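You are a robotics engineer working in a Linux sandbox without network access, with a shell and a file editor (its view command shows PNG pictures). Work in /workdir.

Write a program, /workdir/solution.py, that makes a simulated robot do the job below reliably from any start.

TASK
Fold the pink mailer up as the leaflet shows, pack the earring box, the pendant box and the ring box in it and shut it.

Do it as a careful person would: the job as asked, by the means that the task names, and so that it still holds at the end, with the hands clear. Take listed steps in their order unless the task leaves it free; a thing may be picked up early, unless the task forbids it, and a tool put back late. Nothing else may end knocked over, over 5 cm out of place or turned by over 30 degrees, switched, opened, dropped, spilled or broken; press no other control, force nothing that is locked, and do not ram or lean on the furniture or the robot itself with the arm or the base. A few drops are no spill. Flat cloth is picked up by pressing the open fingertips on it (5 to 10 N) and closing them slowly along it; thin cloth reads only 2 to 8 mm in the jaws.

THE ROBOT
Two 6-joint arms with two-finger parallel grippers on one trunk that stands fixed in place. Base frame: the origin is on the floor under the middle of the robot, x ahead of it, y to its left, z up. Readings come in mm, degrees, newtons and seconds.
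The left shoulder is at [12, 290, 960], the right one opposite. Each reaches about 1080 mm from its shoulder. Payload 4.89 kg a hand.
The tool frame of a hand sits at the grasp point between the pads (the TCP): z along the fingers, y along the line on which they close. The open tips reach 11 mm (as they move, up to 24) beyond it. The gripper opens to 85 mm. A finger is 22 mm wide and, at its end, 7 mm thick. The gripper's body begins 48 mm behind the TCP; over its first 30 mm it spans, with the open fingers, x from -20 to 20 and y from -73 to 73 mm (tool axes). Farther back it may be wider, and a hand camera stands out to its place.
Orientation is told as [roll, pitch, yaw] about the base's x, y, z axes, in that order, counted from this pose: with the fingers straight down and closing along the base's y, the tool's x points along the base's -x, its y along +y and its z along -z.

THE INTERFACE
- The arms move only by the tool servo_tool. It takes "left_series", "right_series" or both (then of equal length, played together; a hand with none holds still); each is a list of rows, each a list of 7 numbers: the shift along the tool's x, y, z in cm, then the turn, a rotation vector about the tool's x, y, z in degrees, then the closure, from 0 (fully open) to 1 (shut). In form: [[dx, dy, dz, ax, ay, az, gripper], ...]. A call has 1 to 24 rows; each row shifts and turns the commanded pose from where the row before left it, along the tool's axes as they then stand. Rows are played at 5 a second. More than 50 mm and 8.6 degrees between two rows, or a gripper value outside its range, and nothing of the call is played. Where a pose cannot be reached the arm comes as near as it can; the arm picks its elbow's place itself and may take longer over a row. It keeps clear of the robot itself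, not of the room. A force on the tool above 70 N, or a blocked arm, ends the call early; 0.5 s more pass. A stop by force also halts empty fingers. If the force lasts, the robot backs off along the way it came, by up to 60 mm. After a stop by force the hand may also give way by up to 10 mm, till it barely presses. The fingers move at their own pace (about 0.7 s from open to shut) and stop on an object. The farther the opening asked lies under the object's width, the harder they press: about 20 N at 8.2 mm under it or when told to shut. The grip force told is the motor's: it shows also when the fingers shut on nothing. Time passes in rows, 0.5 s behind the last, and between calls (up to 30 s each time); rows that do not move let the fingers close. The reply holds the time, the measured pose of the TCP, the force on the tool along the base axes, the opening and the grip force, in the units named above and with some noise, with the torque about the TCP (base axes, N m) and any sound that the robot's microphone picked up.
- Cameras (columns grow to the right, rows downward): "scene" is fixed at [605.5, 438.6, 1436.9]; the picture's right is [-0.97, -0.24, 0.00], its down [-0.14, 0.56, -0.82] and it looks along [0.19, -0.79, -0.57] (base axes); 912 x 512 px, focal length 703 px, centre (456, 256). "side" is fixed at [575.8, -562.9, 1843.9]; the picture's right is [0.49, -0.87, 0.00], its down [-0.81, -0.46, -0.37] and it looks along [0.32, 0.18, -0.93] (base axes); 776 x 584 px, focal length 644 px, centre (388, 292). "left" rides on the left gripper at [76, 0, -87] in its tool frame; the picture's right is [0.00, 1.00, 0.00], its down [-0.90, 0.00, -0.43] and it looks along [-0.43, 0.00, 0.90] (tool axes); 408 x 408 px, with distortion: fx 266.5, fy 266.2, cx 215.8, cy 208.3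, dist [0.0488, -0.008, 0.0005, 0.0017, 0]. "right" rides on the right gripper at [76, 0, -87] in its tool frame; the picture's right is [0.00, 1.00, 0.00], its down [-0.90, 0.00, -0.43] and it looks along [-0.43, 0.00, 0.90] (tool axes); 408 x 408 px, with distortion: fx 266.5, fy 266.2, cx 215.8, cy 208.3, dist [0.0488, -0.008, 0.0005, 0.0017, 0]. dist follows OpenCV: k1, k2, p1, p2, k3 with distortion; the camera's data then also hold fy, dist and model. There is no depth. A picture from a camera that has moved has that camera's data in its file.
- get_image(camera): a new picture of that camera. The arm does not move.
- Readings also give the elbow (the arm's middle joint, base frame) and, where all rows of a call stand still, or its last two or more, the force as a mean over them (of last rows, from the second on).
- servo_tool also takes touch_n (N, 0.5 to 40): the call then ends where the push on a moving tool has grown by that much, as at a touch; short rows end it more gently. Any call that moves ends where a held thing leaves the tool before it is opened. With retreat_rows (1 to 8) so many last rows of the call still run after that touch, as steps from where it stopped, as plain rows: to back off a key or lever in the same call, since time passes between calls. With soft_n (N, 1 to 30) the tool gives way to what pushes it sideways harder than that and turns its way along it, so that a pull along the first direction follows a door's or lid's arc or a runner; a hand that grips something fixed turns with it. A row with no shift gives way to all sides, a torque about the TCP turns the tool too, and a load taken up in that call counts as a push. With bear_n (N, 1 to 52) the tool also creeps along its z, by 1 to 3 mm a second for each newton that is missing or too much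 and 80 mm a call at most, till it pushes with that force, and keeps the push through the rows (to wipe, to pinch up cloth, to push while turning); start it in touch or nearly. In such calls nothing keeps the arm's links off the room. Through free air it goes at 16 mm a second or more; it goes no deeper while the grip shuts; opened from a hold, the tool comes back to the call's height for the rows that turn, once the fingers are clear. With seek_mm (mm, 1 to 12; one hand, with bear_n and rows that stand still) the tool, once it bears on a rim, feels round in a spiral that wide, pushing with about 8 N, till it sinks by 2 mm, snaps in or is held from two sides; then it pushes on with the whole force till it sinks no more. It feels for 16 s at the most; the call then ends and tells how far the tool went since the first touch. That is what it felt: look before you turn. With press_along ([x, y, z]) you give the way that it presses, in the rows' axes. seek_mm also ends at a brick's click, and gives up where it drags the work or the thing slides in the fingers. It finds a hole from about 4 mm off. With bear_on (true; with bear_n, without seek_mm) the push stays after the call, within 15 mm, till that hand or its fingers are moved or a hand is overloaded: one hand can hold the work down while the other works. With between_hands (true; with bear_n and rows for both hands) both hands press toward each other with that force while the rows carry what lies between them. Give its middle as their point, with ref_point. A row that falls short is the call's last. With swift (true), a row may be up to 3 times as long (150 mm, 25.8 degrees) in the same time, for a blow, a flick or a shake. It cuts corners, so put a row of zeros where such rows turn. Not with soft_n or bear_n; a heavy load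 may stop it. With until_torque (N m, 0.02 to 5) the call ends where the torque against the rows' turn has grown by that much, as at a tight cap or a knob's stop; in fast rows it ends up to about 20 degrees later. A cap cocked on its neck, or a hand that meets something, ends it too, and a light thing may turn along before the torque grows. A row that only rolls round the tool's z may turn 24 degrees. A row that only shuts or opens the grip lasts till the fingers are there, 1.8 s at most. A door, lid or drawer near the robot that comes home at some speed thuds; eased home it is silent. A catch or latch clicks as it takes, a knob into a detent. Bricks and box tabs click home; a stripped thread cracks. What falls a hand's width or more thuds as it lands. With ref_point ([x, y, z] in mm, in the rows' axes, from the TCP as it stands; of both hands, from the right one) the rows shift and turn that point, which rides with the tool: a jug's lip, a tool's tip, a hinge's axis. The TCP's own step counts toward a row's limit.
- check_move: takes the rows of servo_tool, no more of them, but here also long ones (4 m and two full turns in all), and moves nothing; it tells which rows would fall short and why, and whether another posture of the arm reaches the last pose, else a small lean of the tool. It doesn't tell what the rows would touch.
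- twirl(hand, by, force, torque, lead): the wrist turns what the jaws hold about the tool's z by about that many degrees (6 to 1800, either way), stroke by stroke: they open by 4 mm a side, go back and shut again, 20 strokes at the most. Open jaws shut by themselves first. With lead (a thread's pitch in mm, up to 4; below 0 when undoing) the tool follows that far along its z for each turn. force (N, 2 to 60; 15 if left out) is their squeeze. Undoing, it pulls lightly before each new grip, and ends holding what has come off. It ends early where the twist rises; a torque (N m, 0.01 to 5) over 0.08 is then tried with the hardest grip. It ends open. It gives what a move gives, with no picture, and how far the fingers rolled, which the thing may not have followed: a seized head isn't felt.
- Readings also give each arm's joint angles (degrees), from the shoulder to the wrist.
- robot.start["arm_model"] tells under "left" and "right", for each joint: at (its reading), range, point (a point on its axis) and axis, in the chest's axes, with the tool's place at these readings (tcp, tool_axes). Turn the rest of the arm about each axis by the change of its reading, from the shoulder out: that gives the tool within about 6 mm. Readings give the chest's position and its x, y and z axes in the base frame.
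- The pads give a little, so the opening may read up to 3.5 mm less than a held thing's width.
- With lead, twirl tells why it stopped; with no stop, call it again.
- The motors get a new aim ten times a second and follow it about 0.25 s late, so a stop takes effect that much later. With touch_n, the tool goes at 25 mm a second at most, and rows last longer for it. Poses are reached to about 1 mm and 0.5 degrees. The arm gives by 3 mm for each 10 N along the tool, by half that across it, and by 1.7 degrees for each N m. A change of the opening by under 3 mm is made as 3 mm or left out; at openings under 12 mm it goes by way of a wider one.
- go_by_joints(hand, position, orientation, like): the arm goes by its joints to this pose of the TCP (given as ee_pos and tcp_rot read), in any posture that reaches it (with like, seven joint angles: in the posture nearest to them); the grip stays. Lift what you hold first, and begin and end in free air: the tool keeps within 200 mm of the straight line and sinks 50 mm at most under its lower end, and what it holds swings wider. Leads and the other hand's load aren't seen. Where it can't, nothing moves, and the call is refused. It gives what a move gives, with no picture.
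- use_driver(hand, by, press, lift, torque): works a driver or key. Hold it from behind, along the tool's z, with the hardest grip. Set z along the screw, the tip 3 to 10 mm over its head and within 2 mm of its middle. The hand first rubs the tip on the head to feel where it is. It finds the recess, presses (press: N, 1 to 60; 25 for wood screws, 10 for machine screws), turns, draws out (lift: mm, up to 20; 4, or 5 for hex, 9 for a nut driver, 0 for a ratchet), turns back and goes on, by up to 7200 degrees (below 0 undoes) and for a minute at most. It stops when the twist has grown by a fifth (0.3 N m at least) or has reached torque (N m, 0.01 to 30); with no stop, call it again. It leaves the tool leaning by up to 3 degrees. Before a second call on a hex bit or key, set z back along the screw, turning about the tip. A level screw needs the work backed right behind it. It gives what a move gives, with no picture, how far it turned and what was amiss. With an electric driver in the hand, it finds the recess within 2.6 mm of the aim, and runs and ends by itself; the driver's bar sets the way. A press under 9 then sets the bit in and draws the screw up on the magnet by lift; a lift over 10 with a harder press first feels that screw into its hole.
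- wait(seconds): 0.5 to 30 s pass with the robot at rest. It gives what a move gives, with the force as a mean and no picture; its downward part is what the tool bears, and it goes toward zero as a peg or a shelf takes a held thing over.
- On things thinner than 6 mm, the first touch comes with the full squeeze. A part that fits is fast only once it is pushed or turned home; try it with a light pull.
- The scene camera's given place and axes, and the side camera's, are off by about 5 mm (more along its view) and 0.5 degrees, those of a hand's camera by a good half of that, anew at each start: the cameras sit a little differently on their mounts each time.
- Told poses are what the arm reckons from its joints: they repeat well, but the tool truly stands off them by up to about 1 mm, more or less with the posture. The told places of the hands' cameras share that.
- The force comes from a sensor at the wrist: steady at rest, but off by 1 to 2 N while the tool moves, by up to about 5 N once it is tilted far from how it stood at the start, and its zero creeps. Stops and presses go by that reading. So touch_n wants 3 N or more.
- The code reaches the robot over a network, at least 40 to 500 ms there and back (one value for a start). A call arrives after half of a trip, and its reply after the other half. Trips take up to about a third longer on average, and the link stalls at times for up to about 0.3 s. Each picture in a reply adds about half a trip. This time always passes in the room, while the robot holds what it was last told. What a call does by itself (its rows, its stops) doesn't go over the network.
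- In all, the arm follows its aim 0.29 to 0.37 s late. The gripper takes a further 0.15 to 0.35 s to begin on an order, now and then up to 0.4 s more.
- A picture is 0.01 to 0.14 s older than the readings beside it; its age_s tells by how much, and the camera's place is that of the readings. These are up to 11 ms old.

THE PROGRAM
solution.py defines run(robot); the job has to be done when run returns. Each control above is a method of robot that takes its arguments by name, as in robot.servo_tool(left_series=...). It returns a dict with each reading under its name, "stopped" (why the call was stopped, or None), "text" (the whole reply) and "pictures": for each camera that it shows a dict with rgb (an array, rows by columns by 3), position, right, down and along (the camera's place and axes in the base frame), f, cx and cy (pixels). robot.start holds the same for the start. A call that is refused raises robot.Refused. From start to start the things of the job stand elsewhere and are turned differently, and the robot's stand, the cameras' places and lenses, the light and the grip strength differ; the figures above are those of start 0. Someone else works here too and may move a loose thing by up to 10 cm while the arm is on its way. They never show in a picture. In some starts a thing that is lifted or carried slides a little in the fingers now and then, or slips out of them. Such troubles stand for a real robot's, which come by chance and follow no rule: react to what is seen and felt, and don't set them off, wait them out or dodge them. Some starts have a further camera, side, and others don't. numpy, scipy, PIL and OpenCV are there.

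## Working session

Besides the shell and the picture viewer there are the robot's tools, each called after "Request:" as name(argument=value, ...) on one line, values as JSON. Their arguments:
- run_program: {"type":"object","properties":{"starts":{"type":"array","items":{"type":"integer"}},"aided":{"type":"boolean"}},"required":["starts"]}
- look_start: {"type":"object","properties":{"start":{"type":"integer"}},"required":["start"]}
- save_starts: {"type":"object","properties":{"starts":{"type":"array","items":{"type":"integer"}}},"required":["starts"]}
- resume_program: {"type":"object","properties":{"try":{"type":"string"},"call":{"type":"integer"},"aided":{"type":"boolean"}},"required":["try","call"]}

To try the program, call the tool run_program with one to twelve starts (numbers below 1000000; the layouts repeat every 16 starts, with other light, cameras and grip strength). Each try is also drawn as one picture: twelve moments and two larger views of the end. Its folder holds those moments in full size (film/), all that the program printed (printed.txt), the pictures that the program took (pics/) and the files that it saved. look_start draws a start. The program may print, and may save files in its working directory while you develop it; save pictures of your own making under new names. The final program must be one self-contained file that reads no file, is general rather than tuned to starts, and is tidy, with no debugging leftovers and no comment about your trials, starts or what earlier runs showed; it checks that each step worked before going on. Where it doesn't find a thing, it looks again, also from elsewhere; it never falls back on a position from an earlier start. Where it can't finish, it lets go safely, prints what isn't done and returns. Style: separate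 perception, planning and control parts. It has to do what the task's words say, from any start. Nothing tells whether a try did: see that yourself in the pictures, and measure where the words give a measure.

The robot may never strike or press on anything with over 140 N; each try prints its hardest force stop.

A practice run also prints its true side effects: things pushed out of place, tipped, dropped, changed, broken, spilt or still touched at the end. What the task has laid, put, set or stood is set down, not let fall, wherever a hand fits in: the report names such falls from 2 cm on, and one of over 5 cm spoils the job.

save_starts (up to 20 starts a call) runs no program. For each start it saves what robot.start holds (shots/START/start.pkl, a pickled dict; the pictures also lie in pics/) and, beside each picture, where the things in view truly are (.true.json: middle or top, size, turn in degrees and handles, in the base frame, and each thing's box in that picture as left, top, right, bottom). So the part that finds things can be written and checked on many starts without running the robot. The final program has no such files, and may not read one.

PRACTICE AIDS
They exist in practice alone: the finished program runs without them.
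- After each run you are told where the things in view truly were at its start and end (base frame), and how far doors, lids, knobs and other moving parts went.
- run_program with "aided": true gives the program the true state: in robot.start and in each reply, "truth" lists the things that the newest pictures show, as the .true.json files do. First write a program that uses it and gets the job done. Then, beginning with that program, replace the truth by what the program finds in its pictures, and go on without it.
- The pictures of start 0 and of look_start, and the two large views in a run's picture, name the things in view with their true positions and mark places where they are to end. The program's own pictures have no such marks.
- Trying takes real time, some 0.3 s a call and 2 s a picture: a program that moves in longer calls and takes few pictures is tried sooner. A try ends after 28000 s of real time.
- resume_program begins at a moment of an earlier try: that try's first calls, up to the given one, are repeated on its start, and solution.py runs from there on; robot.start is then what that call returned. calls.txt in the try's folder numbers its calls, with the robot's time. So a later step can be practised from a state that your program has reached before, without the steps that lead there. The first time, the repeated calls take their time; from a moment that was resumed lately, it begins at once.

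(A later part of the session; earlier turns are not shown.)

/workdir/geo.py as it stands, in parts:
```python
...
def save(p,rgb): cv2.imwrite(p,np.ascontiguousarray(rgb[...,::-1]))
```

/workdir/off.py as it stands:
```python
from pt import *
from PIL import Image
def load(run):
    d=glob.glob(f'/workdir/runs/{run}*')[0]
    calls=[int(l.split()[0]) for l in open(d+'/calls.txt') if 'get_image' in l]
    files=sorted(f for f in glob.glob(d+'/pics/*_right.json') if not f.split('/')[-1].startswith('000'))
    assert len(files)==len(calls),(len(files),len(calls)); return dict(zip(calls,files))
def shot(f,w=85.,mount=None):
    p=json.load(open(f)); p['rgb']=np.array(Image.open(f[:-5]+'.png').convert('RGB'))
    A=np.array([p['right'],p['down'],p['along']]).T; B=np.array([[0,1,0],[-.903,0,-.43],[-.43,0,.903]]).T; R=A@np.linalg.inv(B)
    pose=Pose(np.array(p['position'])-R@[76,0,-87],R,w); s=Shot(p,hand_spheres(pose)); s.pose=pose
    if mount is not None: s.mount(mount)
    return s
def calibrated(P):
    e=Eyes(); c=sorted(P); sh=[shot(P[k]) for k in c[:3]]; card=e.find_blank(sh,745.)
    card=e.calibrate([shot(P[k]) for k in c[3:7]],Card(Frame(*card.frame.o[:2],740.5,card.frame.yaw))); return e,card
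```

Request:
run_program(starts=[120,121,122,123,124,125,126,127])

```text
start 120: the program ran to its end; ended at 963 s after 405 calls; force stops 0; side effects: none; picture: runs/099_start120/film.png
truly, at the start (base frame, mm): pink mailer middle [792.0, -363.0, 741.0], turned -82.0 degrees; earring box middle [796.0, -102.0, 750.0], turned -94.0 degrees; pink mailer inside top [796.0, -363.0, 743.0], turned -82.0 degrees; pendant box middle [707.0, -109.0, 749.0], turned 142.0 degrees; ring box middle [884.0, -113.0, 752.0], turned -23.0 degrees; polish jar middle [705.0, 15.0, 760.0], turned -90.0 degrees; cleaner bottle middle [705.0, -42.0, 773.0], turned -90.0 degrees; wax stick middle [763.0, 15.0, 763.0], turned -90.0 degrees; ear back tin middle [767.0, -42.0, 760.0], turned -90.0 degrees; dusting brush middle [815.0, 15.0, 772.0], turned -90.0 degrees; yellow cloth middle [831.0, 178.0, 756.0], its own corners [[731.0, 209.0, 752.0], [751.0, 140.0, 752.0], [916.0, 164.0, 741.0], [904.0, 260.0, 741.0]], 29% lying open; pink mailer front wall middle [720.0, -373.0, 741.0], turned to 0.0 degrees (shut 90.0, open 0.0); pink mailer right front ear middle [735.0, -473.0, 741.0], turned to -0.0 degrees (shut 90.0, open 0.0); buffing block middle [843.0, -42.0, 758.0], turned -90.0 degrees; pink mailer left front ear middle [707.0, -273.0, 741.0], turned to -0.0 degrees (shut 90.0, open 0.0)
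truly, at the end (base frame, mm): pink mailer middle [655.0, -343.0, 741.0], turned -93.0 degrees; earring box middle [654.0, -384.0, 753.0], turned -94.0 degrees; pink mailer inside top [659.0, -343.0, 743.0], turned -93.0 degrees; pendant box middle [660.0, -294.0, 752.0], turned 87.0 degrees; ring box middle [656.0, -336.0, 755.0], turned -4.0 degrees; pink mailer right wall top middle [651.0, -423.0, 789.0], turned to 92.6 degrees (shut 90.0, open 0.0); pink mailer right lid wing middle [652.0, -415.0, 770.0], turned to 89.7 degrees (shut 90.0, open 0.0); pink mailer right front ear middle [622.0, -421.0, 764.0], turned to 89.4 degrees (shut 90.0, open 0.0); pink mailer right outer wall middle [650.0, -426.0, 766.0], turned to 89.4 degrees (shut 90.0, open 0.0); pink mailer right inner wall middle [651.0, -419.0, 766.0], turned to 86.5 degrees (shut 90.0, open 0.0); pink mailer right back ear middle [678.0, -424.0, 764.0], turned to 89.4 degrees (shut 90.0, open 0.0); pink mailer lid middle [656.0, -343.0, 787.0], turned to 91.5 degrees (shut 90.0, open 0.0); pink mailer front wall middle [606.0, -340.0, 765.0], turned to 89.2 degrees (shut 90.0, open 0.0); pink mailer tuck flap middle [609.0, -340.0, 764.0], turned to 88.0 degrees (shut 90.0, open 0.0); pink mailer back wall middle [704.0, -345.0, 766.0], turned to 91.3 degrees (shut 90.0, open 0.0); pink mailer left wall top middle [660.0, -262.0, 790.0], turned to 88.9 degrees (shut 90.0, open 0.0)
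truly, parts that move: pink mailer front wall turns from 90 (shut) to 0 (open) degrees: 0 at the start, 0 to 92.9 on the way, 89.2 at the end; pink mailer right front ear turns from 90 (shut) to 0 (open) degrees: -0 at the start, -0 to 171.6 on the way, 89.4 at the end; pink mailer left front ear turns from 90 (shut) to 0 (open) degrees: -0 at the start, -0 to 167.3 on the way, 89.4 at the end; pink mailer right inner wall turns from 90 (shut) to 0 (open) degrees: 0 at the start, 0 to 109.2 on the way, 86.5 at the end; pink mailer right wall top turns from 90 (shut) to 0 (open) degrees: -0 at the start, -0 to 99 on the way, 92.6 at the end; pink mailer right outer wall turns from 90 (shut) to 0 (open) degrees: -0 at the start, -0 to 90.5 on the way, 89.4 at the end; pink mailer right back ear turns from 90 (shut) to 0 (open) degrees: 0 at the start, 0 to 168.2 on the way, 89.4 at the end; pink mailer back wall turns from 90 (shut) to 0 (open) degrees: -0 at the start, -0.1 to 92.8 on the way, 91.3 at the end
The mailer is folded, packed and shut.

start 121: the program ran to its end; ended at 957 s after 420 calls; force stops 0; side effects: none; picture: runs/099_start121/film.png
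truly, at the start (base frame, mm): pink mailer middle [815.0, -434.0, 741.0], turned 24.0 degrees; earring box middle [657.0, -176.0, 750.0], turned 178.0 degrees; pink mailer inside top [814.0, -431.0, 743.0], turned 24.0 degrees; pendant box middle [774.0, -144.0, 749.0], turned 0.0 degrees; ring box middle [918.0, -210.0, 752.0], turned 170.0 degrees; polish jar middle [705.0, 15.0, 760.0], turned -90.0 degrees; cleaner bottle middle [705.0, -42.0, 773.0], turned -90.0 degrees; wax stick middle [763.0, 15.0, 763.0], turned -90.0 degrees; ear back tin middle [767.0, -42.0, 760.0], turned -90.0 degrees; dusting brush middle [815.0, 15.0, 772.0], turned -90.0 degrees; pink mailer left inner wall middle [668.0, -500.0, 741.0], turned to 0.0 degrees (shut 90.0, open 0.0); buffing block middle [843.0, -42.0, 758.0], turned -90.0 degrees; pink mailer left wall top middle [692.0, -489.0, 741.0], turned to -0.0 degrees (shut 90.0, open 0.0); yellow cloth middle [831.0, 178.0, 756.0], its own corners [[731.0, 209.0, 752.0], [751.0, 140.0, 752.0], [916.0, 164.0, 741.0], [904.0, 260.0, 741.0]], 29% lying open; pink mailer left outer wall middle [717.0, -478.0, 741.0], turned to -0.0 degrees (shut 90.0, open 0.0); pink mailer left front ear middle [752.0, -541.0, 741.0], turned to -0.0 degrees (shut 90.0, open 0.0)
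truly, at the end (base frame, mm): pink mailer middle [658.0, -337.0, 741.0], turned -90.0 degrees; earring box middle [660.0, -378.0, 753.0], turned 180.0 degrees; pink mailer inside top [662.0, -337.0, 743.0], turned -90.0 degrees; pendant box middle [660.0, -293.0, 752.0], turned -90.0 degrees; ring box middle [659.0, -332.0, 755.0], turned -179.0 degrees; pink mailer right wall top middle [658.0, -418.0, 789.0], turned to 92.6 degrees (shut 90.0, open 0.0); pink mailer right lid wing middle [659.0, -409.0, 770.0], turned to 90.2 degrees (shut 90.0, open 0.0); pink mailer right front ear middle [630.0, -417.0, 764.0], turned to 89.4 degrees (shut 90.0, open 0.0); pink mailer right outer wall middle [658.0, -421.0, 766.0], turned to 89.4 degrees (shut 90.0, open 0.0); pink mailer right inner wall middle [658.0, -414.0, 766.0], turned to 86.5 degrees (shut 90.0, open 0.0); pink mailer right back ear middle [686.0, -418.0, 764.0], turned to 89.4 degrees (shut 90.0, open 0.0); pink mailer lid middle [659.0, -337.0, 787.0], turned to 91.4 degrees (shut 90.0, open 0.0); pink mailer front wall middle [609.0, -337.0, 765.0], turned to 89.2 degrees (shut 90.0, open 0.0); pink mailer tuck flap middle [612.0, -338.0, 765.0], turned to 88.1 degrees (shut 90.0, open 0.0); pink mailer back wall middle [707.0, -337.0, 766.0], turned to 91.3 degrees (shut 90.0, open 0.0); pink mailer left wall top middle [659.0, -257.0, 790.0], turned to 89.8 degrees (shut 90.0, open 0.0)
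truly, parts that move: pink mailer left inner wall turns from 90 (shut) to 0 (open) degrees: 0 at the start, 0 to 111 on the way, 89.4 at the end; pink mailer left wall top turns from 90 (shut) to 0 (open) degrees: -0 at the start, -0 to 99.2 on the way, 89.8 at the end; pink mailer left outer wall turns from 90 (shut) to 0 (open) degrees: -0 at the start, -0.1 to 90.5 on the way, 89.4 at the end; pink mailer left front ear turns from 90 (shut) to 0 (open) degrees: -0 at the start, -0 to 172 on the way, 89.4 at the end; pink mailer left back ear turns from 90 (shut) to 0 (open) degrees: 0 at the start, 0 to 171.2 on the way, 89.4 at the end; pink mailer left lid wing turns from 90 (shut) to 0 (open) degrees: 0 at the start, 0 to 165.5 on the way, 88.9 at the end; pink mailer front wall turns from 90 (shut) to 0 (open) degrees: 0 at the start, -0.1 to 92.9 on the way, 89.2 at the end; pink mailer back wall turns from 90 (shut) to 0 (open) degrees: -0 at the start, -0 to 92.9 on the way, 91.3 at the end
The mailer is folded, packed and shut.

start 122: the program ran to its end; ended at 1025 s after 416 calls; force stops 0; side effects: none; picture: runs/099_start122/film.png
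truly, at the start (base frame, mm): pink mailer middle [824.0, -372.0, 741.0], turned -81.0 degrees; earring box middle [682.0, -153.0, 750.0], turned -24.0 degrees; pink mailer inside top [828.0, -371.0, 743.0], turned -81.0 degrees; pendant box middle [790.0, -98.0, 749.0], turned 107.0 degrees; ring box middle [917.0, -176.0, 752.0], turned -19.0 degrees; cleaner bottle middle [705.0, -42.0, 773.0], turned -90.0 degrees; polish jar middle [705.0, 15.0, 760.0], turned -90.0 degrees; pink mailer right front ear middle [770.0, -483.0, 741.0], turned to -0.0 degrees (shut 90.0, open 0.0); pink mailer front wall middle [752.0, -383.0, 741.0], turned to 0.0 degrees (shut 90.0, open 0.0); wax stick middle [763.0, 15.0, 763.0], turned -90.0 degrees; ear back tin middle [767.0, -42.0, 760.0], turned -90.0 degrees; pink mailer left front ear middle [737.0, -284.0, 741.0], turned to -0.0 degrees (shut 90.0, open 0.0); pink mailer right outer wall middle [841.0, -478.0, 741.0], turned to -0.0 degrees (shut 90.0, open 0.0); pink mailer right wall top middle [846.0, -505.0, 741.0], turned to -0.0 degrees (shut 90.0, open 0.0); pink mailer right inner wall middle [850.0, -531.0, 741.0], turned to 0.0 degrees (shut 90.0, open 0.0); dusting brush middle [815.0, 15.0, 772.0], turned -90.0 degrees
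truly, at the end (base frame, mm): pink mailer middle [658.0, -342.0, 741.0], turned -90.0 degrees; earring box middle [660.0, -384.0, 753.0], turned 0.0 degrees; pink mailer inside top [662.0, -342.0, 743.0], turned -90.0 degrees; pendant box middle [662.0, -295.0, 752.0], turned 90.0 degrees; ring box middle [658.0, -336.0, 755.0], turned -1.0 degrees; pink mailer right wall top middle [659.0, -422.0, 789.0], turned to 92.8 degrees (shut 90.0, open 0.0); pink mailer right lid wing middle [660.0, -414.0, 770.0], turned to 89.9 degrees (shut 90.0, open 0.0); pink mailer right front ear middle [631.0, -422.0, 764.0], turned to 89.4 degrees (shut 90.0, open 0.0); pink mailer right outer wall middle [659.0, -426.0, 766.0], turned to 89.4 degrees (shut 90.0, open 0.0); pink mailer right inner wall middle [659.0, -418.0, 766.0], turned to 86.4 degrees (shut 90.0, open 0.0); pink mailer right back ear middle [687.0, -422.0, 764.0], turned to 89.4 degrees (shut 90.0, open 0.0); pink mailer lid middle [659.0, -342.0, 787.0], turned to 91.4 degrees (shut 90.0, open 0.0); pink mailer front wall middle [609.0, -342.0, 765.0], turned to 89.2 degrees (shut 90.0, open 0.0); pink mailer tuck flap middle [612.0, -343.0, 765.0], turned to 88.0 degrees (shut 90.0, open 0.0); pink mailer back wall middle [707.0, -342.0, 766.0], turned to 91.3 degrees (shut 90.0, open 0.0); pink mailer left wall top middle [658.0, -262.0, 789.0], turned to 91.6 degrees (shut 90.0, open 0.0)
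truly, parts that move: pink mailer right front ear turns from 90 (shut) to 0 (open) degrees: -0 at the start, -0 to 171.2 on the way, 89.4 at the end; pink mailer front wall turns from 90 (shut) to 0 (open) degrees: 0 at the start, 0 to 92.9 on the way, 89.2 at the end; pink mailer left front ear turns from 90 (shut) to 0 (open) degrees: -0 at the start, -0 to 169.9 on the way, 89.4 at the end; pink mailer right outer wall turns from 90 (shut) to 0 (open) degrees: -0 at the start, -0 to 90.5 on the way, 89.4 at the end; pink mailer right wall top turns from 90 (shut) to 0 (open) degrees: -0 at the start, -0.1 to 98.8 on the way, 92.8 at the end; pink mailer right inner wall turns from 90 (shut) to 0 (open) degrees: 0 at the start, 0 to 108.3 on the way, 86.4 at the end; pink mailer left outer wall turns from 90 (shut) to 0 (open) degrees: -0 at the start, -0.1 to 90.6 on the way, 89.4 at the end; pink mailer back wall turns from 90 (shut) to 0 (open) degrees: -0 at the start, -0 to 92.9 on the way, 91.3 at the end
The mailer is folded, packed and shut.

start 123: the program ran to its end; ended at 854 s after 402 calls; force stops 0; side effects: none; picture: runs/099_start123/film.png
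truly, at the start (base frame, mm): pink mailer middle [766.0, -498.0, 741.0], turned -97.0 degrees; earring box middle [728.0, -214.0, 750.0], turned -16.0 degrees; pink mailer inside top [770.0, -498.0, 743.0], turned -97.0 degrees; pendant box middle [920.0, -274.0, 749.0], turned -124.0 degrees; ring box middle [683.0, -298.0, 752.0], turned -28.0 degrees; cleaner bottle middle [755.0, -142.0, 773.0], turned -90.0 degrees; polish jar middle [755.0, -85.0, 760.0], turned -90.0 degrees; pink mailer right front ear middle [684.0, -589.0, 741.0], turned to -0.0 degrees (shut 90.0, open 0.0); pink mailer front wall middle [694.0, -489.0, 741.0], turned to 0.0 degrees (shut 90.0, open 0.0); wax stick middle [813.0, -85.0, 763.0], turned -90.0 degrees; pink mailer left front ear middle [707.0, -389.0, 741.0], turned to -0.0 degrees (shut 90.0, open 0.0); ear back tin middle [817.0, -142.0, 760.0], turned -90.0 degrees; pink mailer right outer wall middle [754.0, -604.0, 741.0], turned to -0.0 degrees (shut 90.0, open 0.0); pink mailer right wall top middle [751.0, -632.0, 741.0], turned to -0.0 degrees (shut 90.0, open 0.0); dusting brush middle [865.0, -85.0, 772.0], turned -90.0 degrees; pink mailer right inner wall middle [748.0, -658.0, 741.0], turned to 0.0 degrees (shut 90.0, open 0.0)
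truly, at the end (base frame, mm): pink mailer middle [709.0, -343.0, 741.0], turned -91.0 degrees; earring box middle [709.0, -385.0, 753.0], turned -1.0 degrees; pink mailer inside top [713.0, -343.0, 743.0], turned -91.0 degrees; pendant box middle [711.0, -294.0, 752.0], turned -91.0 degrees; ring box middle [710.0, -337.0, 755.0], turned -2.0 degrees; pink mailer right wall top middle [708.0, -423.0, 789.0], turned to 90.8 degrees (shut 90.0, open 0.0); pink mailer right lid wing middle [709.0, -415.0, 770.0], turned to 88.6 degrees (shut 90.0, open 0.0); pink mailer right front ear middle [680.0, -422.0, 764.0], turned to 89.4 degrees (shut 90.0, open 0.0); pink mailer right outer wall middle [708.0, -426.0, 766.0], turned to 89.4 degrees (shut 90.0, open 0.0); pink mailer right inner wall middle [708.0, -419.0, 766.0], turned to 88.3 degrees (shut 90.0, open 0.0); pink mailer right back ear middle [736.0, -423.0, 764.0], turned to 89.4 degrees (shut 90.0, open 0.0); pink mailer lid middle [710.0, -343.0, 787.0], turned to 91.4 degrees (shut 90.0, open 0.0); pink mailer front wall middle [660.0, -342.0, 765.0], turned to 89.2 degrees (shut 90.0, open 0.0); pink mailer tuck flap middle [663.0, -342.0, 765.0], turned to 88.0 degrees (shut 90.0, open 0.0); pink mailer back wall middle [758.0, -343.0, 766.0], turned to 91.3 degrees (shut 90.0, open 0.0); pink mailer left wall top middle [710.0, -262.0, 790.0], turned to 87.8 degrees (shut 90.0, open 0.0)
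truly, parts that move: pink mailer right front ear turns from 90 (shut) to 0 (open) degrees: -0 at the start, -0 to 169.7 on the way, 89.4 at the end; pink mailer front wall turns from 90 (shut) to 0 (open) degrees: 0 at the start, 0 to 92.9 on the way, 89.2 at the end; pink mailer left front ear turns from 90 (shut) to 0 (open) degrees: -0 at the start, -0 to 169.7 on the way, 89.4 at the end; pink mailer right outer wall turns from 90 (shut) to 0 (open) degrees: -0 at the start, -0.1 to 90.5 on the way, 89.4 at the end; pink mailer right wall top turns from 90 (shut) to 0 (open) degrees: -0 at the start, -0 to 98.9 on the way, 90.8 at the end; pink mailer right inner wall turns from 90 (shut) to 0 (open) degrees: 0 at the start, 0 to 108.5 on the way, 88.3 at the end; pink mailer right back ear turns from 90 (shut) to 0 (open) degrees: 0 at the start, 0 to 170.9 on the way, 89.4 at the end; pink mailer back wall turns from 90 (shut) to 0 (open) degrees: -0 at the start, -0.1 to 92.9 on the way, 91.3 at the end
The mailer is folded, packed and shut.

start 124: the program ran to its end; ended at 918 s after 406 calls; force stops 0; side effects: none; picture: runs/099_start124/film.png
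truly, at the start (base frame, mm): pink mailer middle [877.0, -329.0, 741.0], turned 166.0 degrees; earring box middle [714.0, -191.0, 750.0], turned 22.0 degrees; pink mailer inside top [876.0, -333.0, 743.0], turned 166.0 degrees; pendant box middle [818.0, -124.0, 749.0], turned -25.0 degrees; ring box middle [949.0, -179.0, 752.0], turned 178.0 degrees; pink mailer right lid wing middle [756.0, -449.0, 741.0], turned to 0.0 degrees (shut 90.0, open 0.0); polish jar middle [755.0, 15.0, 760.0], turned -90.0 degrees; cleaner bottle middle [755.0, -42.0, 773.0], turned -90.0 degrees; pink mailer tuck flap middle [827.0, -535.0, 741.0], turned to -0.0 degrees (shut 90.0, open 0.0); pink mailer right back ear middle [762.0, -375.0, 741.0], turned to 0.0 degrees (shut 90.0, open 0.0); pink mailer lid middle [843.0, -469.0, 741.0], turned to -0.0 degrees (shut 90.0, open 0.0); wax stick middle [813.0, 15.0, 763.0], turned -90.0 degrees; pink mailer right inner wall middle [720.0, -291.0, 741.0], turned to 0.0 degrees (shut 90.0, open 0.0); pink mailer right wall top middle [746.0, -297.0, 741.0], turned to -0.0 degrees (shut 90.0, open 0.0); ear back tin middle [817.0, -42.0, 760.0], turned -90.0 degrees; pink mailer right outer wall middle [773.0, -304.0, 741.0], turned to -0.0 degrees (shut 90.0, open 0.0)
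truly, at the end (base frame, mm): pink mailer middle [708.0, -346.0, 741.0], turned -91.0 degrees; earring box middle [709.0, -388.0, 753.0], turned -1.0 degrees; pink mailer inside top [712.0, -346.0, 743.0], turned -91.0 degrees; pendant box middle [710.0, -297.0, 752.0], turned -91.0 degrees; ring box middle [709.0, -339.0, 755.0], turned 179.0 degrees; pink mailer right wall top middle [706.0, -426.0, 789.0], turned to 91.2 degrees (shut 90.0, open 0.0); pink mailer right lid wing middle [707.0, -418.0, 770.0], turned to 89.3 degrees (shut 90.0, open 0.0); pink mailer right front ear middle [678.0, -425.0, 764.0], turned to 89.4 degrees (shut 90.0, open 0.0); pink mailer right outer wall middle [706.0, -429.0, 766.0], turned to 89.4 degrees (shut 90.0, open 0.0); pink mailer right inner wall middle [706.0, -422.0, 766.0], turned to 88.0 degrees (shut 90.0, open 0.0); pink mailer right back ear middle [734.0, -426.0, 764.0], turned to 89.4 degrees (shut 90.0, open 0.0); pink mailer lid middle [708.0, -346.0, 787.0], turned to 91.4 degrees (shut 90.0, open 0.0); pink mailer front wall middle [658.0, -345.0, 765.0], turned to 89.2 degrees (shut 90.0, open 0.0); pink mailer tuck flap middle [661.0, -345.0, 765.0], turned to 88.1 degrees (shut 90.0, open 0.0); pink mailer back wall middle [756.0, -347.0, 766.0], turned to 91.3 degrees (shut 90.0, open 0.0); pink mailer left wall top middle [709.0, -265.0, 790.0], turned to 88.3 degrees (shut 90.0, open 0.0)
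truly, parts that move: pink mailer right lid wing turns from 90 (shut) to 0 (open) degrees: 0 at the start, -1.2 to 165.9 on the way, 89.3 at the end; pink mailer tuck flap turns from 90 (shut) to 0 (open) degrees: -0 at the start, -0 to 128.2 on the way, 88.1 at the end; pink mailer right back ear turns from 90 (shut) to 0 (open) degrees: 0 at the start, 0 to 169.7 on the way, 89.4 at the end; pink mailer lid turns from 90 (shut) to 0 (open) degrees: -0 at the start, -10 to 91.4 on the way, 91.4 at the end; pink mailer right inner wall turns from 90 (shut) to 0 (open) degrees: 0 at the start, 0 to 109.2 on the way, 88 at the end; pink mailer right wall top turns from 90 (shut) to 0 (open) degrees: -0 at the start, -0 to 99 on the way, 91.2 at the end; pink mailer right outer wall turns from 90 (shut) to 0 (open) degrees: -0 at the start, -0 to 90.5 on the way, 89.4 at the end; pink mailer back wall turns from 90 (shut) to 0 (open) degrees: -0 at the start, -0.1 to 92.8 on the way, 91.3 at the end
The mailer is folded, packed and shut.

start 125: the program ran to its end; ended at 996 s after 444 calls; force stops 0; side effects: none; picture: runs/099_start125/film.png
truly, at the start (base frame, mm): pink mailer middle [819.0, -430.0, 741.0], turned 169.0 degrees; earring box middle [720.0, -255.0, 750.0], turned -18.0 degrees; pink mailer inside top [818.0, -434.0, 743.0], turned 169.0 degrees; pendant box middle [832.0, -173.0, 749.0], turned 124.0 degrees; ring box middle [869.0, -259.0, 752.0], turned 164.0 degrees; cleaner bottle middle [705.0, -92.0, 773.0], turned -90.0 degrees; polish jar middle [705.0, -35.0, 760.0], turned -90.0 degrees; wax stick middle [763.0, -35.0, 763.0], turned -90.0 degrees; ear back tin middle [767.0, -92.0, 760.0], turned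 -90.0 degrees; dusting brush middle [815.0, -35.0, 772.0], turned -90.0 degrees; pink mailer right inner wall middle [660.0, -400.0, 741.0], turned to 0.0 degrees (shut 90.0, open 0.0); buffing block middle [843.0, -92.0, 758.0], turned -90.0 degrees; pink mailer right wall top middle [686.0, -405.0, 741.0], turned to -0.0 degrees (shut 90.0, open 0.0); pink mailer right back ear middle [707.0, -482.0, 741.0], turned to 0.0 degrees (shut 90.0, open 0.0); pink mailer right lid wing middle [704.0, -557.0, 741.0], turned to 0.0 degrees (shut 90.0, open 0.0); pink mailer right outer wall middle [713.0, -410.0, 741.0], turned to -0.0 degrees (shut 90.0, open 0.0)
truly, at the end (base frame, mm): pink mailer middle [661.0, -340.0, 741.0], turned -89.0 degrees; earring box middle [665.0, -380.0, 753.0], turned 1.0 degrees; pink mailer inside top [665.0, -340.0, 743.0], turned -89.0 degrees; pendant box middle [662.0, -294.0, 752.0], turned 90.0 degrees; ring box middle [662.0, -334.0, 755.0], turned -179.0 degrees; pink mailer right wall top middle [662.0, -420.0, 789.0], turned to 92.5 degrees (shut 90.0, open 0.0); pink mailer right front ear middle [634.0, -420.0, 764.0], turned to 89.4 degrees (shut 90.0, open 0.0); pink mailer right lid wing middle [662.0, -411.0, 770.0], turned to 92.6 degrees (shut 90.0, open 0.0); pink mailer right outer wall middle [662.0, -423.0, 766.0], turned to 89.4 degrees (shut 90.0, open 0.0); pink mailer right inner wall middle [662.0, -416.0, 766.0], turned to 86.6 degrees (shut 90.0, open 0.0); pink mailer right back ear middle [689.0, -420.0, 764.0], turned to 89.4 degrees (shut 90.0, open 0.0); pink mailer lid middle [661.0, -340.0, 787.0], turned to 91.4 degrees (shut 90.0, open 0.0); pink mailer front wall middle [612.0, -341.0, 765.0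], turned to 89.2 degrees (shut 90.0, open 0.0); pink mailer tuck flap middle [615.0, -341.0, 765.0], turned to 88.1 degrees (shut 90.0, open 0.0); pink mailer back wall middle [709.0, -339.0, 766.0], turned to 91.3 degrees (shut 90.0, open 0.0); pink mailer left wall top middle [660.0, -260.0, 790.0], turned to 86.3 degrees (shut 90.0, open 0.0)
truly, parts that move: pink mailer right inner wall turns from 90 (shut) to 0 (open) degrees: 0 at the start, 0 to 109.5 on the way, 86.6 at the end; pink mailer right wall top turns from 90 (shut) to 0 (open) degrees: -0 at the start, -0 to 98.8 on the way, 92.5 at the end; pink mailer right back ear turns from 90 (shut) to 0 (open) degrees: 0 at the start, 0 to 169.3 on the way, 89.4 at the end; pink mailer right lid wing turns from 90 (shut) to 0 (open) degrees: 0 at the start, -0.9 to 162.7 on the way, 92.6 at the end; pink mailer right outer wall turns from 90 (shut) to 0 (open) degrees: -0 at the start, -0.1 to 90.4 on the way, 89.4 at the end; pink mailer right front ear turns from 90 (shut) to 0 (open) degrees: -0 at the start, -0 to 170.1 on the way, 89.4 at the end; pink mailer tuck flap turns from 90 (shut) to 0 (open) degrees: -0 at the start, -0 to 127.4 on the way, 88.1 at the end; pink mailer lid turns from 90 (shut) to 0 (open) degrees: -0 at the start, -10.2 to 91.4 on the way, 91.4 at the end
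The mailer is folded, packed and shut.

start 126: the program ran to its end; ended at 927 s after 437 calls; force stops 0; side effects: none; picture: runs/099_start126/film.png
truly, at the start (base frame, mm): pink mailer middle [774.0, -475.0, 741.0], turned -58.0 degrees; earring box middle [727.0, -208.0, 750.0], turned 83.0 degrees; pink mailer inside top [778.0, -473.0, 743.0], turned -58.0 degrees; pendant box middle [806.0, -156.0, 749.0], turned -95.0 degrees; ring box middle [944.0, -263.0, 752.0], turned 167.0 degrees; polish jar middle [705.0, -35.0, 760.0], turned -90.0 degrees; cleaner bottle middle [705.0, -92.0, 773.0], turned -90.0 degrees; wax stick middle [763.0, -35.0, 763.0], turned -90.0 degrees; ear back tin middle [767.0, -92.0, 760.0], turned -90.0 degrees; dusting brush middle [815.0, -35.0, 772.0], turned -90.0 degrees; buffing block middle [843.0, -92.0, 758.0], turned -90.0 degrees; yellow cloth middle [831.0, 128.0, 756.0], its own corners [[731.0, 159.0, 752.0], [751.0, 90.0, 752.0], [916.0, 114.0, 741.0], [904.0, 210.0, 741.0]], 29% lying open; pink mailer left inner wall middle [689.0, -338.0, 741.0], turned to 0.0 degrees (shut 90.0, open 0.0); pink mailer left front ear middle [660.0, -427.0, 741.0], turned to -0.0 degrees (shut 90.0, open 0.0); pink mailer left wall top middle [703.0, -360.0, 741.0], turned to -0.0 degrees (shut 90.0, open 0.0)
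truly, at the end (base frame, mm): pink mailer middle [659.0, -341.0, 741.0], turned -92.0 degrees; earring box middle [658.0, -381.0, 753.0], turned 88.0 degrees; pink mailer inside top [663.0, -341.0, 743.0], turned -92.0 degrees; pendant box middle [662.0, -294.0, 752.0], turned -92.0 degrees; ring box middle [661.0, -335.0, 755.0], turned 178.0 degrees; pink mailer right wall top middle [656.0, -422.0, 789.0], turned to 92.4 degrees (shut 90.0, open 0.0); pink mailer right lid wing middle [657.0, -413.0, 770.0], turned to 89.5 degrees (shut 90.0, open 0.0); pink mailer right front ear middle [628.0, -421.0, 764.0], turned to 89.4 degrees (shut 90.0, open 0.0); pink mailer right outer wall middle [656.0, -425.0, 766.0], turned to 89.4 degrees (shut 90.0, open 0.0); pink mailer right inner wall middle [656.0, -418.0, 766.0], turned to 86.7 degrees (shut 90.0, open 0.0); pink mailer right back ear middle [684.0, -422.0, 764.0], turned to 89.4 degrees (shut 90.0, open 0.0); pink mailer lid middle [659.0, -341.0, 787.0], turned to 91.4 degrees (shut 90.0, open 0.0); pink mailer front wall middle [609.0, -340.0, 765.0], turned to 89.2 degrees (shut 90.0, open 0.0); pink mailer tuck flap middle [612.0, -340.0, 765.0], turned to 88.0 degrees (shut 90.0, open 0.0); pink mailer back wall middle [707.0, -343.0, 766.0], turned to 91.3 degrees (shut 90.0, open 0.0); pink mailer left wall top middle [661.0, -261.0, 790.0], turned to 89.3 degrees (shut 90.0, open 0.0)
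truly, parts that move: pink mailer left inner wall turns from 90 (shut) to 0 (open) degrees: 0 at the start, 0 to 109.4 on the way, 89.8 at the end; pink mailer left front ear turns from 90 (shut) to 0 (open) degrees: -0 at the start, -0 to 168.6 on the way, 89.4 at the end; pink mailer left wall top turns from 90 (shut) to 0 (open) degrees: -0 at the start, -0.1 to 99.1 on the way, 89.3 at the end; pink mailer right front ear turns from 90 (shut) to 0 (open) degrees: -0 at the start, -0 to 171.2 on the way, 89.4 at the end; pink mailer front wall turns from 90 (shut) to 0 (open) degrees: 0 at the start, 0 to 92.9 on the way, 89.2 at the end; pink mailer right outer wall turns from 90 (shut) to 0 (open) degrees: -0 at the start, -0.1 to 90.5 on the way, 89.4 at the end; pink mailer right wall top turns from 90 (shut) to 0 (open) degrees: -0 at the start, -0 to 99 on the way, 92.4 at the end; pink mailer right inner wall turns from 90 (shut) to 0 (open) degrees: 0 at the start, 0 to 110.4 on the way, 86.7 at the end
The mailer is folded, packed and shut.

start 127: the program ran to its end; ended at 676 s after 277 calls; force stops 0; side effects: none; picture: runs/099_start127/film.png
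truly, at the start (base frame, mm): pink mailer middle [822.0, -468.0, 741.0], turned -78.0 degrees; earring box middle [765.0, -229.0, 750.0], turned 81.0 degrees; pink mailer inside top [826.0, -468.0, 743.0], turned -78.0 degrees; pendant box middle [652.0, -259.0, 749.0], turned 36.0 degrees; ring box middle [845.0, -223.0, 752.0], turned -31.0 degrees; polish jar middle [705.0, -85.0, 760.0], turned -90.0 degrees; wax stick middle [763.0, -85.0, 763.0], turned -90.0 degrees; cleaner bottle middle [705.0, -142.0, 773.0], turned -90.0 degrees; yellow cloth middle [831.0, 78.0, 756.0], its own corners [[731.0, 109.0, 752.0], [751.0, 40.0, 752.0], [916.0, 64.0, 741.0], [904.0, 160.0, 741.0]], 29% lying open; dusting brush middle [815.0, -85.0, 772.0], turned -90.0 degrees; ear back tin middle [767.0, -142.0, 760.0], turned -90.0 degrees; buffing block middle [843.0, -142.0, 758.0], turned -90.0 degrees; pink mailer right front ear middle [774.0, -582.0, 741.0], turned to -0.0 degrees (shut 90.0, open 0.0); pink mailer front wall middle [751.0, -484.0, 741.0], turned to 0.0 degrees (shut 90.0, open 0.0); pink mailer left front ear middle [731.0, -385.0, 741.0], turned to -0.0 degrees (shut 90.0, open 0.0); pink mailer right outer wall middle [845.0, -573.0, 741.0], turned to -0.0 degrees (shut 90.0, open 0.0)
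truly, at the end (base frame, mm): pink mailer middle [657.0, -338.0, 741.0], turned -90.0 degrees; earring box middle [735.0, -744.0, 750.0], turned 90.0 degrees; pink mailer inside top [661.0, -338.0, 743.0], turned -90.0 degrees; pendant box middle [651.0, -745.0, 749.0], turned 90.0 degrees; ring box middle [820.0, -744.0, 752.0], turned 0.0 degrees; pink mailer tuck flap middle [697.0, -338.0, 894.0], turned to 65.9 degrees (shut 90.0, open 0.0); pink mailer right lid wing middle [712.0, -427.0, 838.0], turned to -1.4 degrees (shut 90.0, open 0.0); pink mailer right inner wall middle [657.0, -470.0, 803.0], turned to 1.5 degrees (shut 90.0, open 0.0); pink mailer right wall top middle [657.0, -454.0, 781.0], turned to 1.2 degrees (shut 90.0, open 0.0); pink mailer lid middle [711.0, -338.0, 837.0], turned to -1.4 degrees (shut 90.0, open 0.0); pink mailer right front ear middle [628.0, -418.0, 765.0], turned to 89.8 degrees (shut 90.0, open 0.0); pink mailer right outer wall middle [657.0, -437.0, 760.0], turned to 50.6 degrees (shut 90.0, open 0.0); pink mailer right back ear middle [686.0, -418.0, 765.0], turned to 89.6 degrees (shut 90.0, open 0.0); pink mailer front wall middle [607.0, -338.0, 765.0], turned to 88.8 degrees (shut 90.0, open 0.0); pink mailer back wall middle [707.0, -338.0, 766.0], turned to 87.1 degrees (shut 90.0, open 0.0); pink mailer left lid wing middle [711.0, -249.0, 838.0], turned to 0.2 degrees (shut 90.0, open 0.0)
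truly, parts that move: pink mailer right front ear turns from 90 (shut) to 0 (open) degrees: -0 at the start, -0 to 169.5 on the way, 89.8 at the end; pink mailer front wall turns from 90 (shut) to 0 (open) degrees: 0 at the start, 0 to 92.9 on the way, 88.8 at the end; pink mailer left front ear turns from 90 (shut) to 0 (open) degrees: -0 at the start, -0 to 170.8 on the way, 89.4 at the end; pink mailer right outer wall turns from 90 (shut) to 0 (open) degrees: -0 at the start, -0.1 to 90.8 on the way, 50.6 at the end; pink mailer right wall top turns from 90 (shut) to 0 (open) degrees: -0 at the start, -0 to 8.9 on the way, 1.2 at the end; pink mailer right inner wall turns from 90 (shut) to 0 (open) degrees: 0 at the start, -5.9 to 16.6 on the way, 1.5 at the end; pink mailer right back ear turns from 90 (shut) to 0 (open) degrees: 0 at the start, 0 to 169.5 on the way, 89.6 at the end; pink mailer back wall turns from 90 (shut) to 0 (open) degrees: -0 at the start, -0 to 92.9 on the way, 87.1 at the end
Stopped, as the right wall does not lock. Not done: rolling the right wall over; folding the right wing; folding the left wing; packing the boxes; shutting the lid.
```

View /workdir/runs/099_start127/film.png

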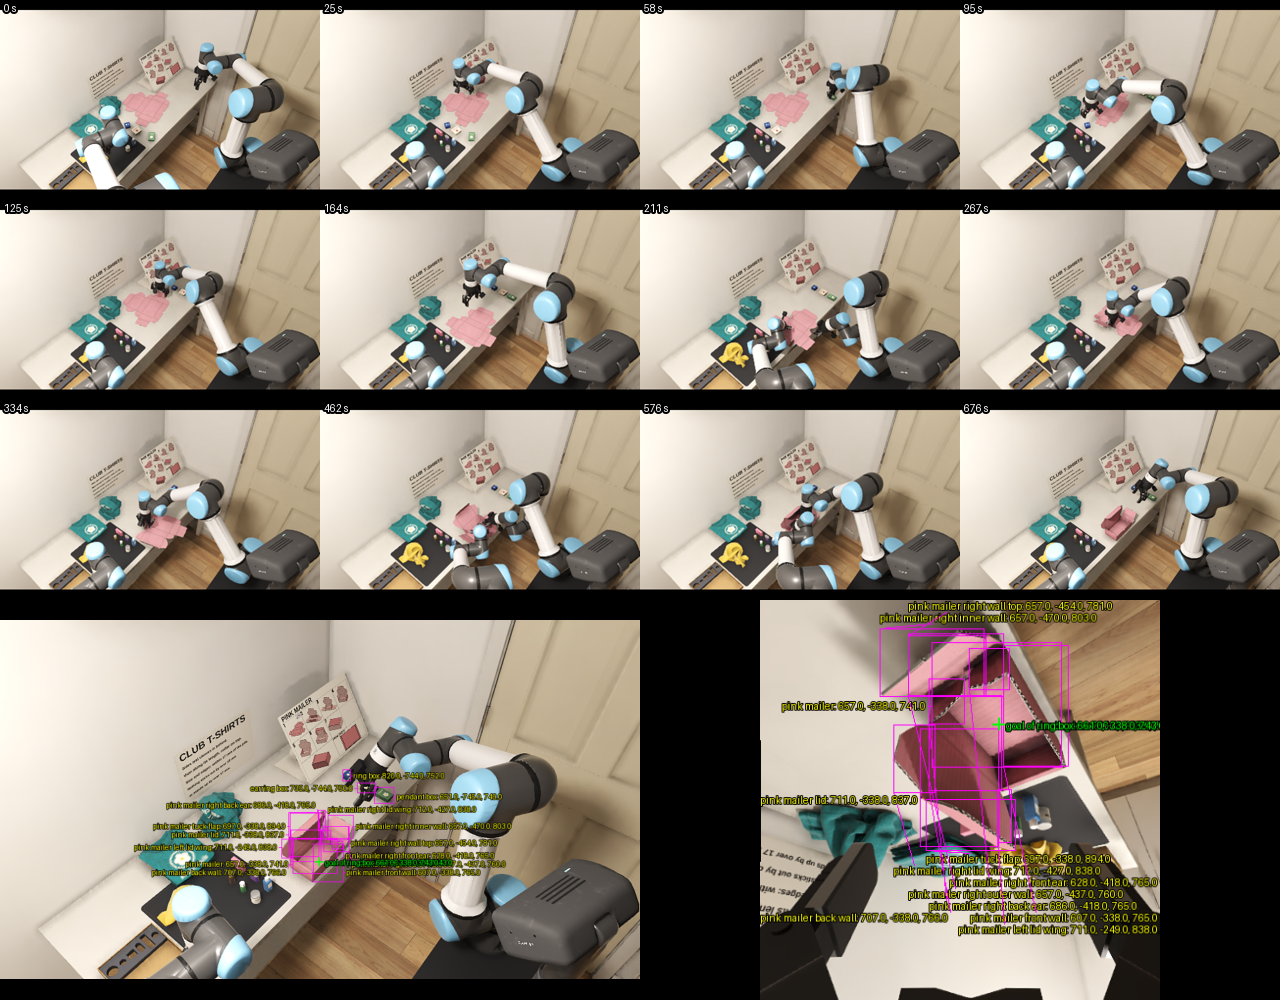

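```bash
cd /workdir; ls runs/099_start127 runs/099_start127/pics | head -80; sed -n 205,280p runs/099_start127/calls.txt | cut -c1-260; cat parts/dev.py; cat lg.sh
```

```text
runs/099_start127:
calls.txt
film
film.png
pics
printed.txt
solution.py

runs/099_start127/pics:
000_left.json
000_left.png
000_right.json
000_right.png
000_scene.json
000_scene.png
000_side.json
000_side.png
004_right.json
004_right.png
006_right.json
006_right.png
009_right.json
009_right.png
017_right.json
017_right.png
019_right.json
019_right.png
022_right.json
022_right.png
024_right.json
024_right.png
027_right.json
027_right.png
029_right.json
029_right.png
040_right.json
040_right.png
042_right.json
042_right.png
045_right.json
045_right.png
056_right.json
056_right.png
058_right.json
058_right.png
061_right.json
061_right.png
072_right.json
072_right.png
074_right.json
074_right.png
083_right.json
083_right.png
095_right.json
095_right.png
103_right.json
103_right.png
112_right.json
112_right.png
135_right.json
135_right.png
137_right.json
137_right.png
147_right.json
147_right.png
155_right.json
155_right.png
165_right.json
165_right.png
168_right.json
168_right.png
178_right.json
178_right.png
186_right.json
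186_right.png
205_right.json
205_right.png
215_right.json
215_right.png
223_right.json
205 500.0 s get_image
206 504.0 s servo_tool
207 506.9 s servo_tool
208 508.6 s servo_tool
209 512.5 s servo_tool
210 514.5 s servo_tool
211 515.8 s servo_tool
212 520.5 s servo_tool
213 522.0 s servo_tool
214 527.8 s servo_tool
215 529.5 s servo_tool
216 533.6 s servo_tool
217 533.8 s get_image
218 537.1 s servo_tool
219 537.4 s get_image
220 541.0 s servo_tool
221 542.7 s servo_tool
222 544.3 s servo_tool
223 561.5 s servo_tool
224 563.2 s servo_tool
225 563.4 s get_image
226 568.6 s servo_tool
227 570.4 s servo_tool
228 576.1 s servo_tool
229 577.2 s servo_tool
230 579.4 s servo_tool
231 581.8 s servo_tool
232 582.9 s servo_tool
233 584.6 s servo_tool
234 586.3 s servo_tool
235 588.6 s servo_tool
236 589.7 s servo_tool
237 591.0 s servo_tool
238 594.8 s servo_tool
239 596.0 s servo_tool
240 597.1 s servo_tool
241 598.9 s servo_tool
242 603.2 s servo_tool
243 603.5 s get_image
244 607.0 s servo_tool
245 607.2 s get_image
246 609.5 s servo_tool
247 614.6 s servo_tool
248 617.2 s servo_tool
249 618.9 s servo_tool
250 620.0 s servo_tool
251 623.8 s servo_tool
252 625.5 s servo_tool
253 631.2 s servo_tool
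254 632.3 s servo_tool
255 633.8 s servo_tool
256 635.5 s servo_tool
257 636.6 s servo_tool
258 638.4 s servo_tool
259 640.1 s servo_tool
260 641.8 s servo_tool
261 642.9 s servo_tool
262 644.2 s servo_tool
263 647.7 s servo_tool
264 650.1 s servo_tool
265 651.4 s servo_tool
266 652.9 s servo_tool
267 656.6 s servo_tool
268 659.7 s servo_tool
269 660.0 s get_image
270 663.5 s servo_tool
271 663.7 s get_image
272 666.4 s servo_tool
273 669.5 s servo_tool
274 669.8 s get_image
275 673.3 s servo_tool
276 673.5 s get_image
277 675.4 s servo_tool

# ---------------------------------------------------------------- development only
import pickle, os, sys, traceback, time
np.set_printoptions(suppress=True, precision=1, linewidth=160)
CALLS = [0]; TRUTH = {}; REC = []
import builtins
LOG = open('log.txt', 'w')
def print(*a): builtins.print(*a, file=LOG, flush=True)
def short(n): return ''.join(w[0] for w in n.split()) if ' ' in n else n
def things(r):
    t = r.get('truth', []); return t['things'] if isinstance(t, dict) else t
def true_card(T, prev=None):
    m = T['pink mailer']; A = dict(prev.angles) if prev else {}
    fr = Frame(m['centre'][0], m['centre'][1], 740, m['yaw'])
    for k, x in T.items():
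        if 'now' in x and k.startswith('pink mailer '):
            A[k[12:].replace('lid wing', 'wing').replace('tuck ', '')] = x['now']
    for k, x in T.items():
        if k.endswith(' ear') and k.startswith('pink mailer'):
            w = k.split()[3] + ' wall'; sg = 1 if 'back' in k else -1; a = np.array(x['axis']) * (1 if 'left' in k else -1) * sg
            if 'pink mailer ' + w not in T: A[w] = math.degrees(math.atan2(a[2], sg * a @ fr.ey))
    return Card(fr, A)
def describe(T, est=None, doubtful=()):
    if 'pink mailer' not in T: return ''
    c = true_card(T); m = T['pink mailer']
    s = f"{c.frame.o[:2]} {m['yaw']} t{m['tilt']} "
    if est: s += f"err {c.frame.local(est.frame.o)[:2]} {wrap(est.frame.yaw - c.frame.yaw):.1f} "
    s += ' '.join(f'{short(k)}={v:.0f}' + (f'({est.angle(k):.0f})' if est and (k in doubtful or abs(est.angle(k) - v) > 4) else '') for k, v in sorted(c.angles.items())
                  if k in doubtful or (est and abs(est.angle(k) - v) > 4) or (not QUIET and abs(v) > 1.5))
    for n in BOXES:
        if est and n in T and np.abs(c.frame.local(T[n]['centre'])[:2]).max() < 100: s += f" | {n[:4]} {c.frame.local(T[n]['centre'])[:2].round()} {wrap(T[n]['yaw'] - m['yaw'], 90):.0f}{' t%d' % T[n]['tilt'] if T[n]['tilt'] else ''}"
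    return s
class Counting:
    def __init__(s, r): s.r = r; s.start = r.start; s.Refused = r.Refused
    def servo_tool(s, **k):
        CALLS[0] += 1; r = s.r.servo_tool(**k); h = 'left' if 'left_series' in k else 'right'; f = np.array(r[h + '_contact_force'])
        if VERBOSE or (r['stopped'] and 'as much' not in str(r['stopped'])) or r.get('heard') or np.linalg.norm(f) > 45:
            print(' ', CALLS[0], h[0], np.array(r[h + '_ee_pos']), 'F', f, 'o', r[h + '_opening'], re.sub(r'stopped in |\(\w+ hand\): the ', '', str(r['stopped'] or ''))[:30], r.get('heard') or '')
        return r
    def get_image(s, **k):
        CALLS[0] += 1; r = s.r.get_image(**k); TRUTH.clear(); TRUTH.update({x['name']: x for x in things(r)}); return r
def dump_card(c): return c and (c.frame.o, c.frame.yaw, dict(c.angles))
SEEN = dict(share=0, score=0)
_fo, _sb = fit_outline, search_box
def fit_outline(*a, **k):
    r = _fo(*a, **k); SEEN['share'] = r[2]; return r
def search_box(*a, **k):
    r = _sb(*a, **k); SEEN['score'] = max(r[1], SEEN['score']); return r
class DevEyes(Eyes):
    def shot(s, pic, spheres):
        x = Eyes.shot(s, pic, spheres); x.rec = dict(pic=pic, spheres=spheres, mount=s.mount, truth=dict(TRUTH), call=CALLS[0], line=[f.name for f in traceback.extract_stack()[-7:-1]]); REC.append(x.rec); return x
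    def calibrate(s, shots, card):
        c = Eyes.calibrate(s, shots, card); print(CALLS[0], 'calib z %.1f' % card.frame.o[2], s.mount[:3], np.round(s.mount[3:], 2).tolist(), describe(TRUTH, c)); return c
    def fit_card(s, shots, guess, doubtful=()):
        c = Eyes.fit_card(s, shots, guess, doubtful); shots[-1].rec.update(guess=dump_card(guess), doubtful=doubtful, n=len(shots), card=dump_card(c))
        print(CALLS[0], 'card %.2f' % SEEN['share'], describe(TRUTH, c, doubtful) if TRUTH else c and (c.frame.o[:2], round(c.frame.yaw, 1), {k: round(c.angle(k)) for k in doubtful}))
        if AIDED and 'pink mailer' in TRUTH:
            t = true_card(TRUTH, guess); return Card(t.frame, {**guess.angles, **{k: t.angle(k) for k in doubtful}})
        return c
    def find_box(s, shots, name, z, *a):
        SEEN['score'] = 0; b = Eyes.find_box(s, shots, name, z, *a); s.score = SEEN['score']; shots[-1].rec.update(box=name); x = next((h.rec['truth'][name] for h in shots[::-1] if name in h.rec['truth']), None)
        e = b and x and (b.o[:2] - x['centre'][:2], round(wrap(b.yaw - x['yaw'], 90), 1))
        if (b or x and JOB[0].card is None) and (VERBOSE or not b or s.score < 0.6 or (e and (np.linalg.norm(e[0]) > 2.5 or abs(e[1]) > 2))): print(CALLS[0], name[:4], '%.2f' % s.score, b and b.o[:2], e, x and x['tilt'])
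        return b
def logging(cls, name):
    f = getattr(cls, name)
    def g(s, *a, **k):
        r = f(s, *a, **k); print(CALLS[0], name, r); return r
    setattr(cls, name, g)
for n in ('tuck_lid', 'press_lid', 'clamp_ears'): logging(Job, n)
_wc = wing_clearance
def wing_clearance(*a):
    r = _wc(*a); print('clearance %.1f' % r); return r
def peek(s):
    s.link.picture(PEEK); m = TRUTH.get('pink mailer'); c = m and true_card(TRUTH)
    print(CALLS[0], 'pk', m and (*m['centre'], m['yaw'], m['tilt']), m and ' '.join(f'{short(k)}={c.angles[k]:.0f}' for k in PEEKAT if k in c.angles),
          *[f"{n[:2]}{TRUTH[n]['centre']}{TRUTH[n]['yaw']:.0f}" for n in BOXES if n in TRUTH and 'boxes' in PEEKAT],
          *[f'| {h.side[0]} {s.card.frame.local(h.pose().p)} F{h.force() - h.tare} o{h.opening()}' for h in (s.left, s.right) if np.linalg.norm(h.pose().p - s.card.frame.o) < 220])
    if CALLS[0] > STOP: raise KeyboardInterrupt
Job.peek = peek
def run(robot):
    robot = Counting(robot); first = 0
    if RESUME:
        st = pickle.load(open(RESUME if RESUME != 'auto' else min(STATES, key=lambda f: abs(STATES[f] - robot.start['t'])), 'rb')); robot.start = {**st['start'], **robot.start}
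    job = Job(robot); job.eyes = DevEyes(); JOB.append(job)
    if RESUME:
        first, CALLS[0] = FIRST or st['i'], st['calls']; job.table = Table(*st['table']); job.clear = st['clear']
        job.card = st['card'] and Card(Frame(*st['card'][0], st['card'][1]), st['card'][2]); job.boxes = {n: Frame(*o, y) for n, (o, y) in st['boxes'].items()}
        job.eyes.__dict__.update(st['eyes']); job.spots = {n: Frame(*o, y) for n, (o, y) in st.get('spots', st['boxes']).items()}
        for h, a in zip((job.left, job.right), st['aims']): h.aim = Pose(*a)
    try:
        for i, (name, step) in enumerate(job.steps()):
            if i < first: continue
            pickle.dump(dict(i=i, calls=CALLS[0], table=tuple(job.table), clear=job.clear, card=dump_card(job.card), eyes=job.eyes.__dict__,
                             boxes={n: (b.o, b.yaw) for n, b in job.boxes.items()}, spots={n: (b.o, b.yaw) for n, b in job.spots.items()}, aims=[tuple(h.aim) for h in (job.left, job.right)], start={k: v for k, v in robot.start.items() if k not in ('pictures', 'truth')}), open(f'state{i}.pkl', 'wb'))
            if i > LAST: break
            print('==', i, name, 'call', CALLS[0], job.table.edge if i == 1 else '')
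            def logged():
                try: step()
                except Trouble as e:
                    print(CALLS[0], 'TROUBLE', e, [f.name for f in traceback.extract_tb(e.__traceback__)][1:]); builtins.print(CALLS[0], 'TROUBLE', e); raise
            if job.attempt(logged): builtins.print('GAVE UP'); break
    except KeyboardInterrupt:
        pass
    except Exception:
        print(CALLS[0], traceback.format_exc()[-900:]); builtins.print('CRASH')
    pickle.dump(REC, open('rec.pkl', 'wb'))
_follow = Hand.follow
def follow(s, poses, *a, **k):
    r = _follow(s, poses, *a, **k); e = s.pose().p - s.aim.p; l = s.force() - s.tare
    if np.linalg.norm(e) > 13 + 0.35 * np.linalg.norm(l) and 'bear_n' not in k: print(CALLS[0], 'OFF', s.side, s.aim.p, e, l, s.joints())
    return r
Hand.follow = follow
def peek_after(cls, name):
    f = getattr(cls, name)
    def g(s, *a, **k):
        r = f(s, *a, **k); JOB[0].peek(); return r
    setattr(cls, name, g)
JOB = []
for c, n in PEEKS: peek_after(globals()[c], n)
#!/bin/bash
# lg.sh run [from-pattern]
sed -n "/${2:-.}/,\$p" runs/$1*/log.txt | sed 's/ t0 err \[[^]]*\] [-0-9.]*//; s/\.0\([], ]\)/\1/g; s/\([0-9]\)\.\([] ]\)/\1\2/g; s/  */ /g; s/\[ /[/g; s/, 75[0-9]\]/]/g; s/, 741//; s/ liw=[0-9(]*)//; s/ lwt=[0-9(]*)//' | cut -c1-${3:-170}
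```

```bash
cd /workdir; cat mkstate.py; ls runs/099_start127/pics/*_right.png | tail -9; python3 - <<'E'
from PIL import Image
import glob
fs=sorted(glob.glob('/workdir/runs/099_start127/pics/*_right.png'))[-9:-1]
W=Image.new('RGB',(408*4,408*2))
for i,f in enumerate(fs): W.paste(Image.open(f),(408*(i%4),408*(i//4)))
W.save('/workdir/pics/m127.png')
E
```

```text
# mkstate.py run stage : state before the first clamp of a final-build run
from off import *
run=sys.argv[1]; d=glob.glob(f'/workdir/runs/{run}*')[0]; P=load(run); e,c=calibrated(P); ks=sorted(P)
A={'flap':66,'left outer wall':41,'right outer wall':35,'back wall':43,'front wall':49,**{f'{a} {b} ear':88 for a in('left','right') for b in('front','back')}}
i=next(i for i,k in enumerate(ks) if k>200 and abs(shot(P[k]).pose.p[2]-797)<4); x=shot(P[ks[i]]).pose.p[0]
card=e.fit_card([shot(P[j],mount=e.mount) for j in ks[i-2:i]],Card(Frame(x,-338,740.5,-91),A),('back wall','front wall','right outer wall'))
st=pickle.load(open('runs/080_start47/state7.pkl','rb'))
st.update(calls=ks[i-1]-1,table=(740.5,596. if x<680 else 646.),card=(card.frame.o,card.frame.yaw,card.angles),eyes=e.__dict__,aims=[]); st['start']={k:v for k,v in st['start'].items() if k in('arm_model','chest axes','chest position')}
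pickle.dump(st,open(d+'/state7.pkl','wb')); print(run,st['calls'],card.frame.o,card.frame.yaw,[round(card.angle(w),1) for w in('back wall','front wall')])
print([(l.split()[0],l.split()[1]) for l in open(d+'/calls.txt') if ks[i-1]<=int(l.split()[0])<=ks[i]])
runs/099_start127/pics/259_right.png
runs/099_start127/pics/261_right.png
runs/099_start127/pics/268_right.png
runs/099_start127/pics/287_right.png
runs/099_start127/pics/290_right.png
runs/099_start127/pics/315_right.png
runs/099_start127/pics/317_right.png
runs/099_start127/pics/320_right.png
runs/099_start127/pics/322_right.png
```

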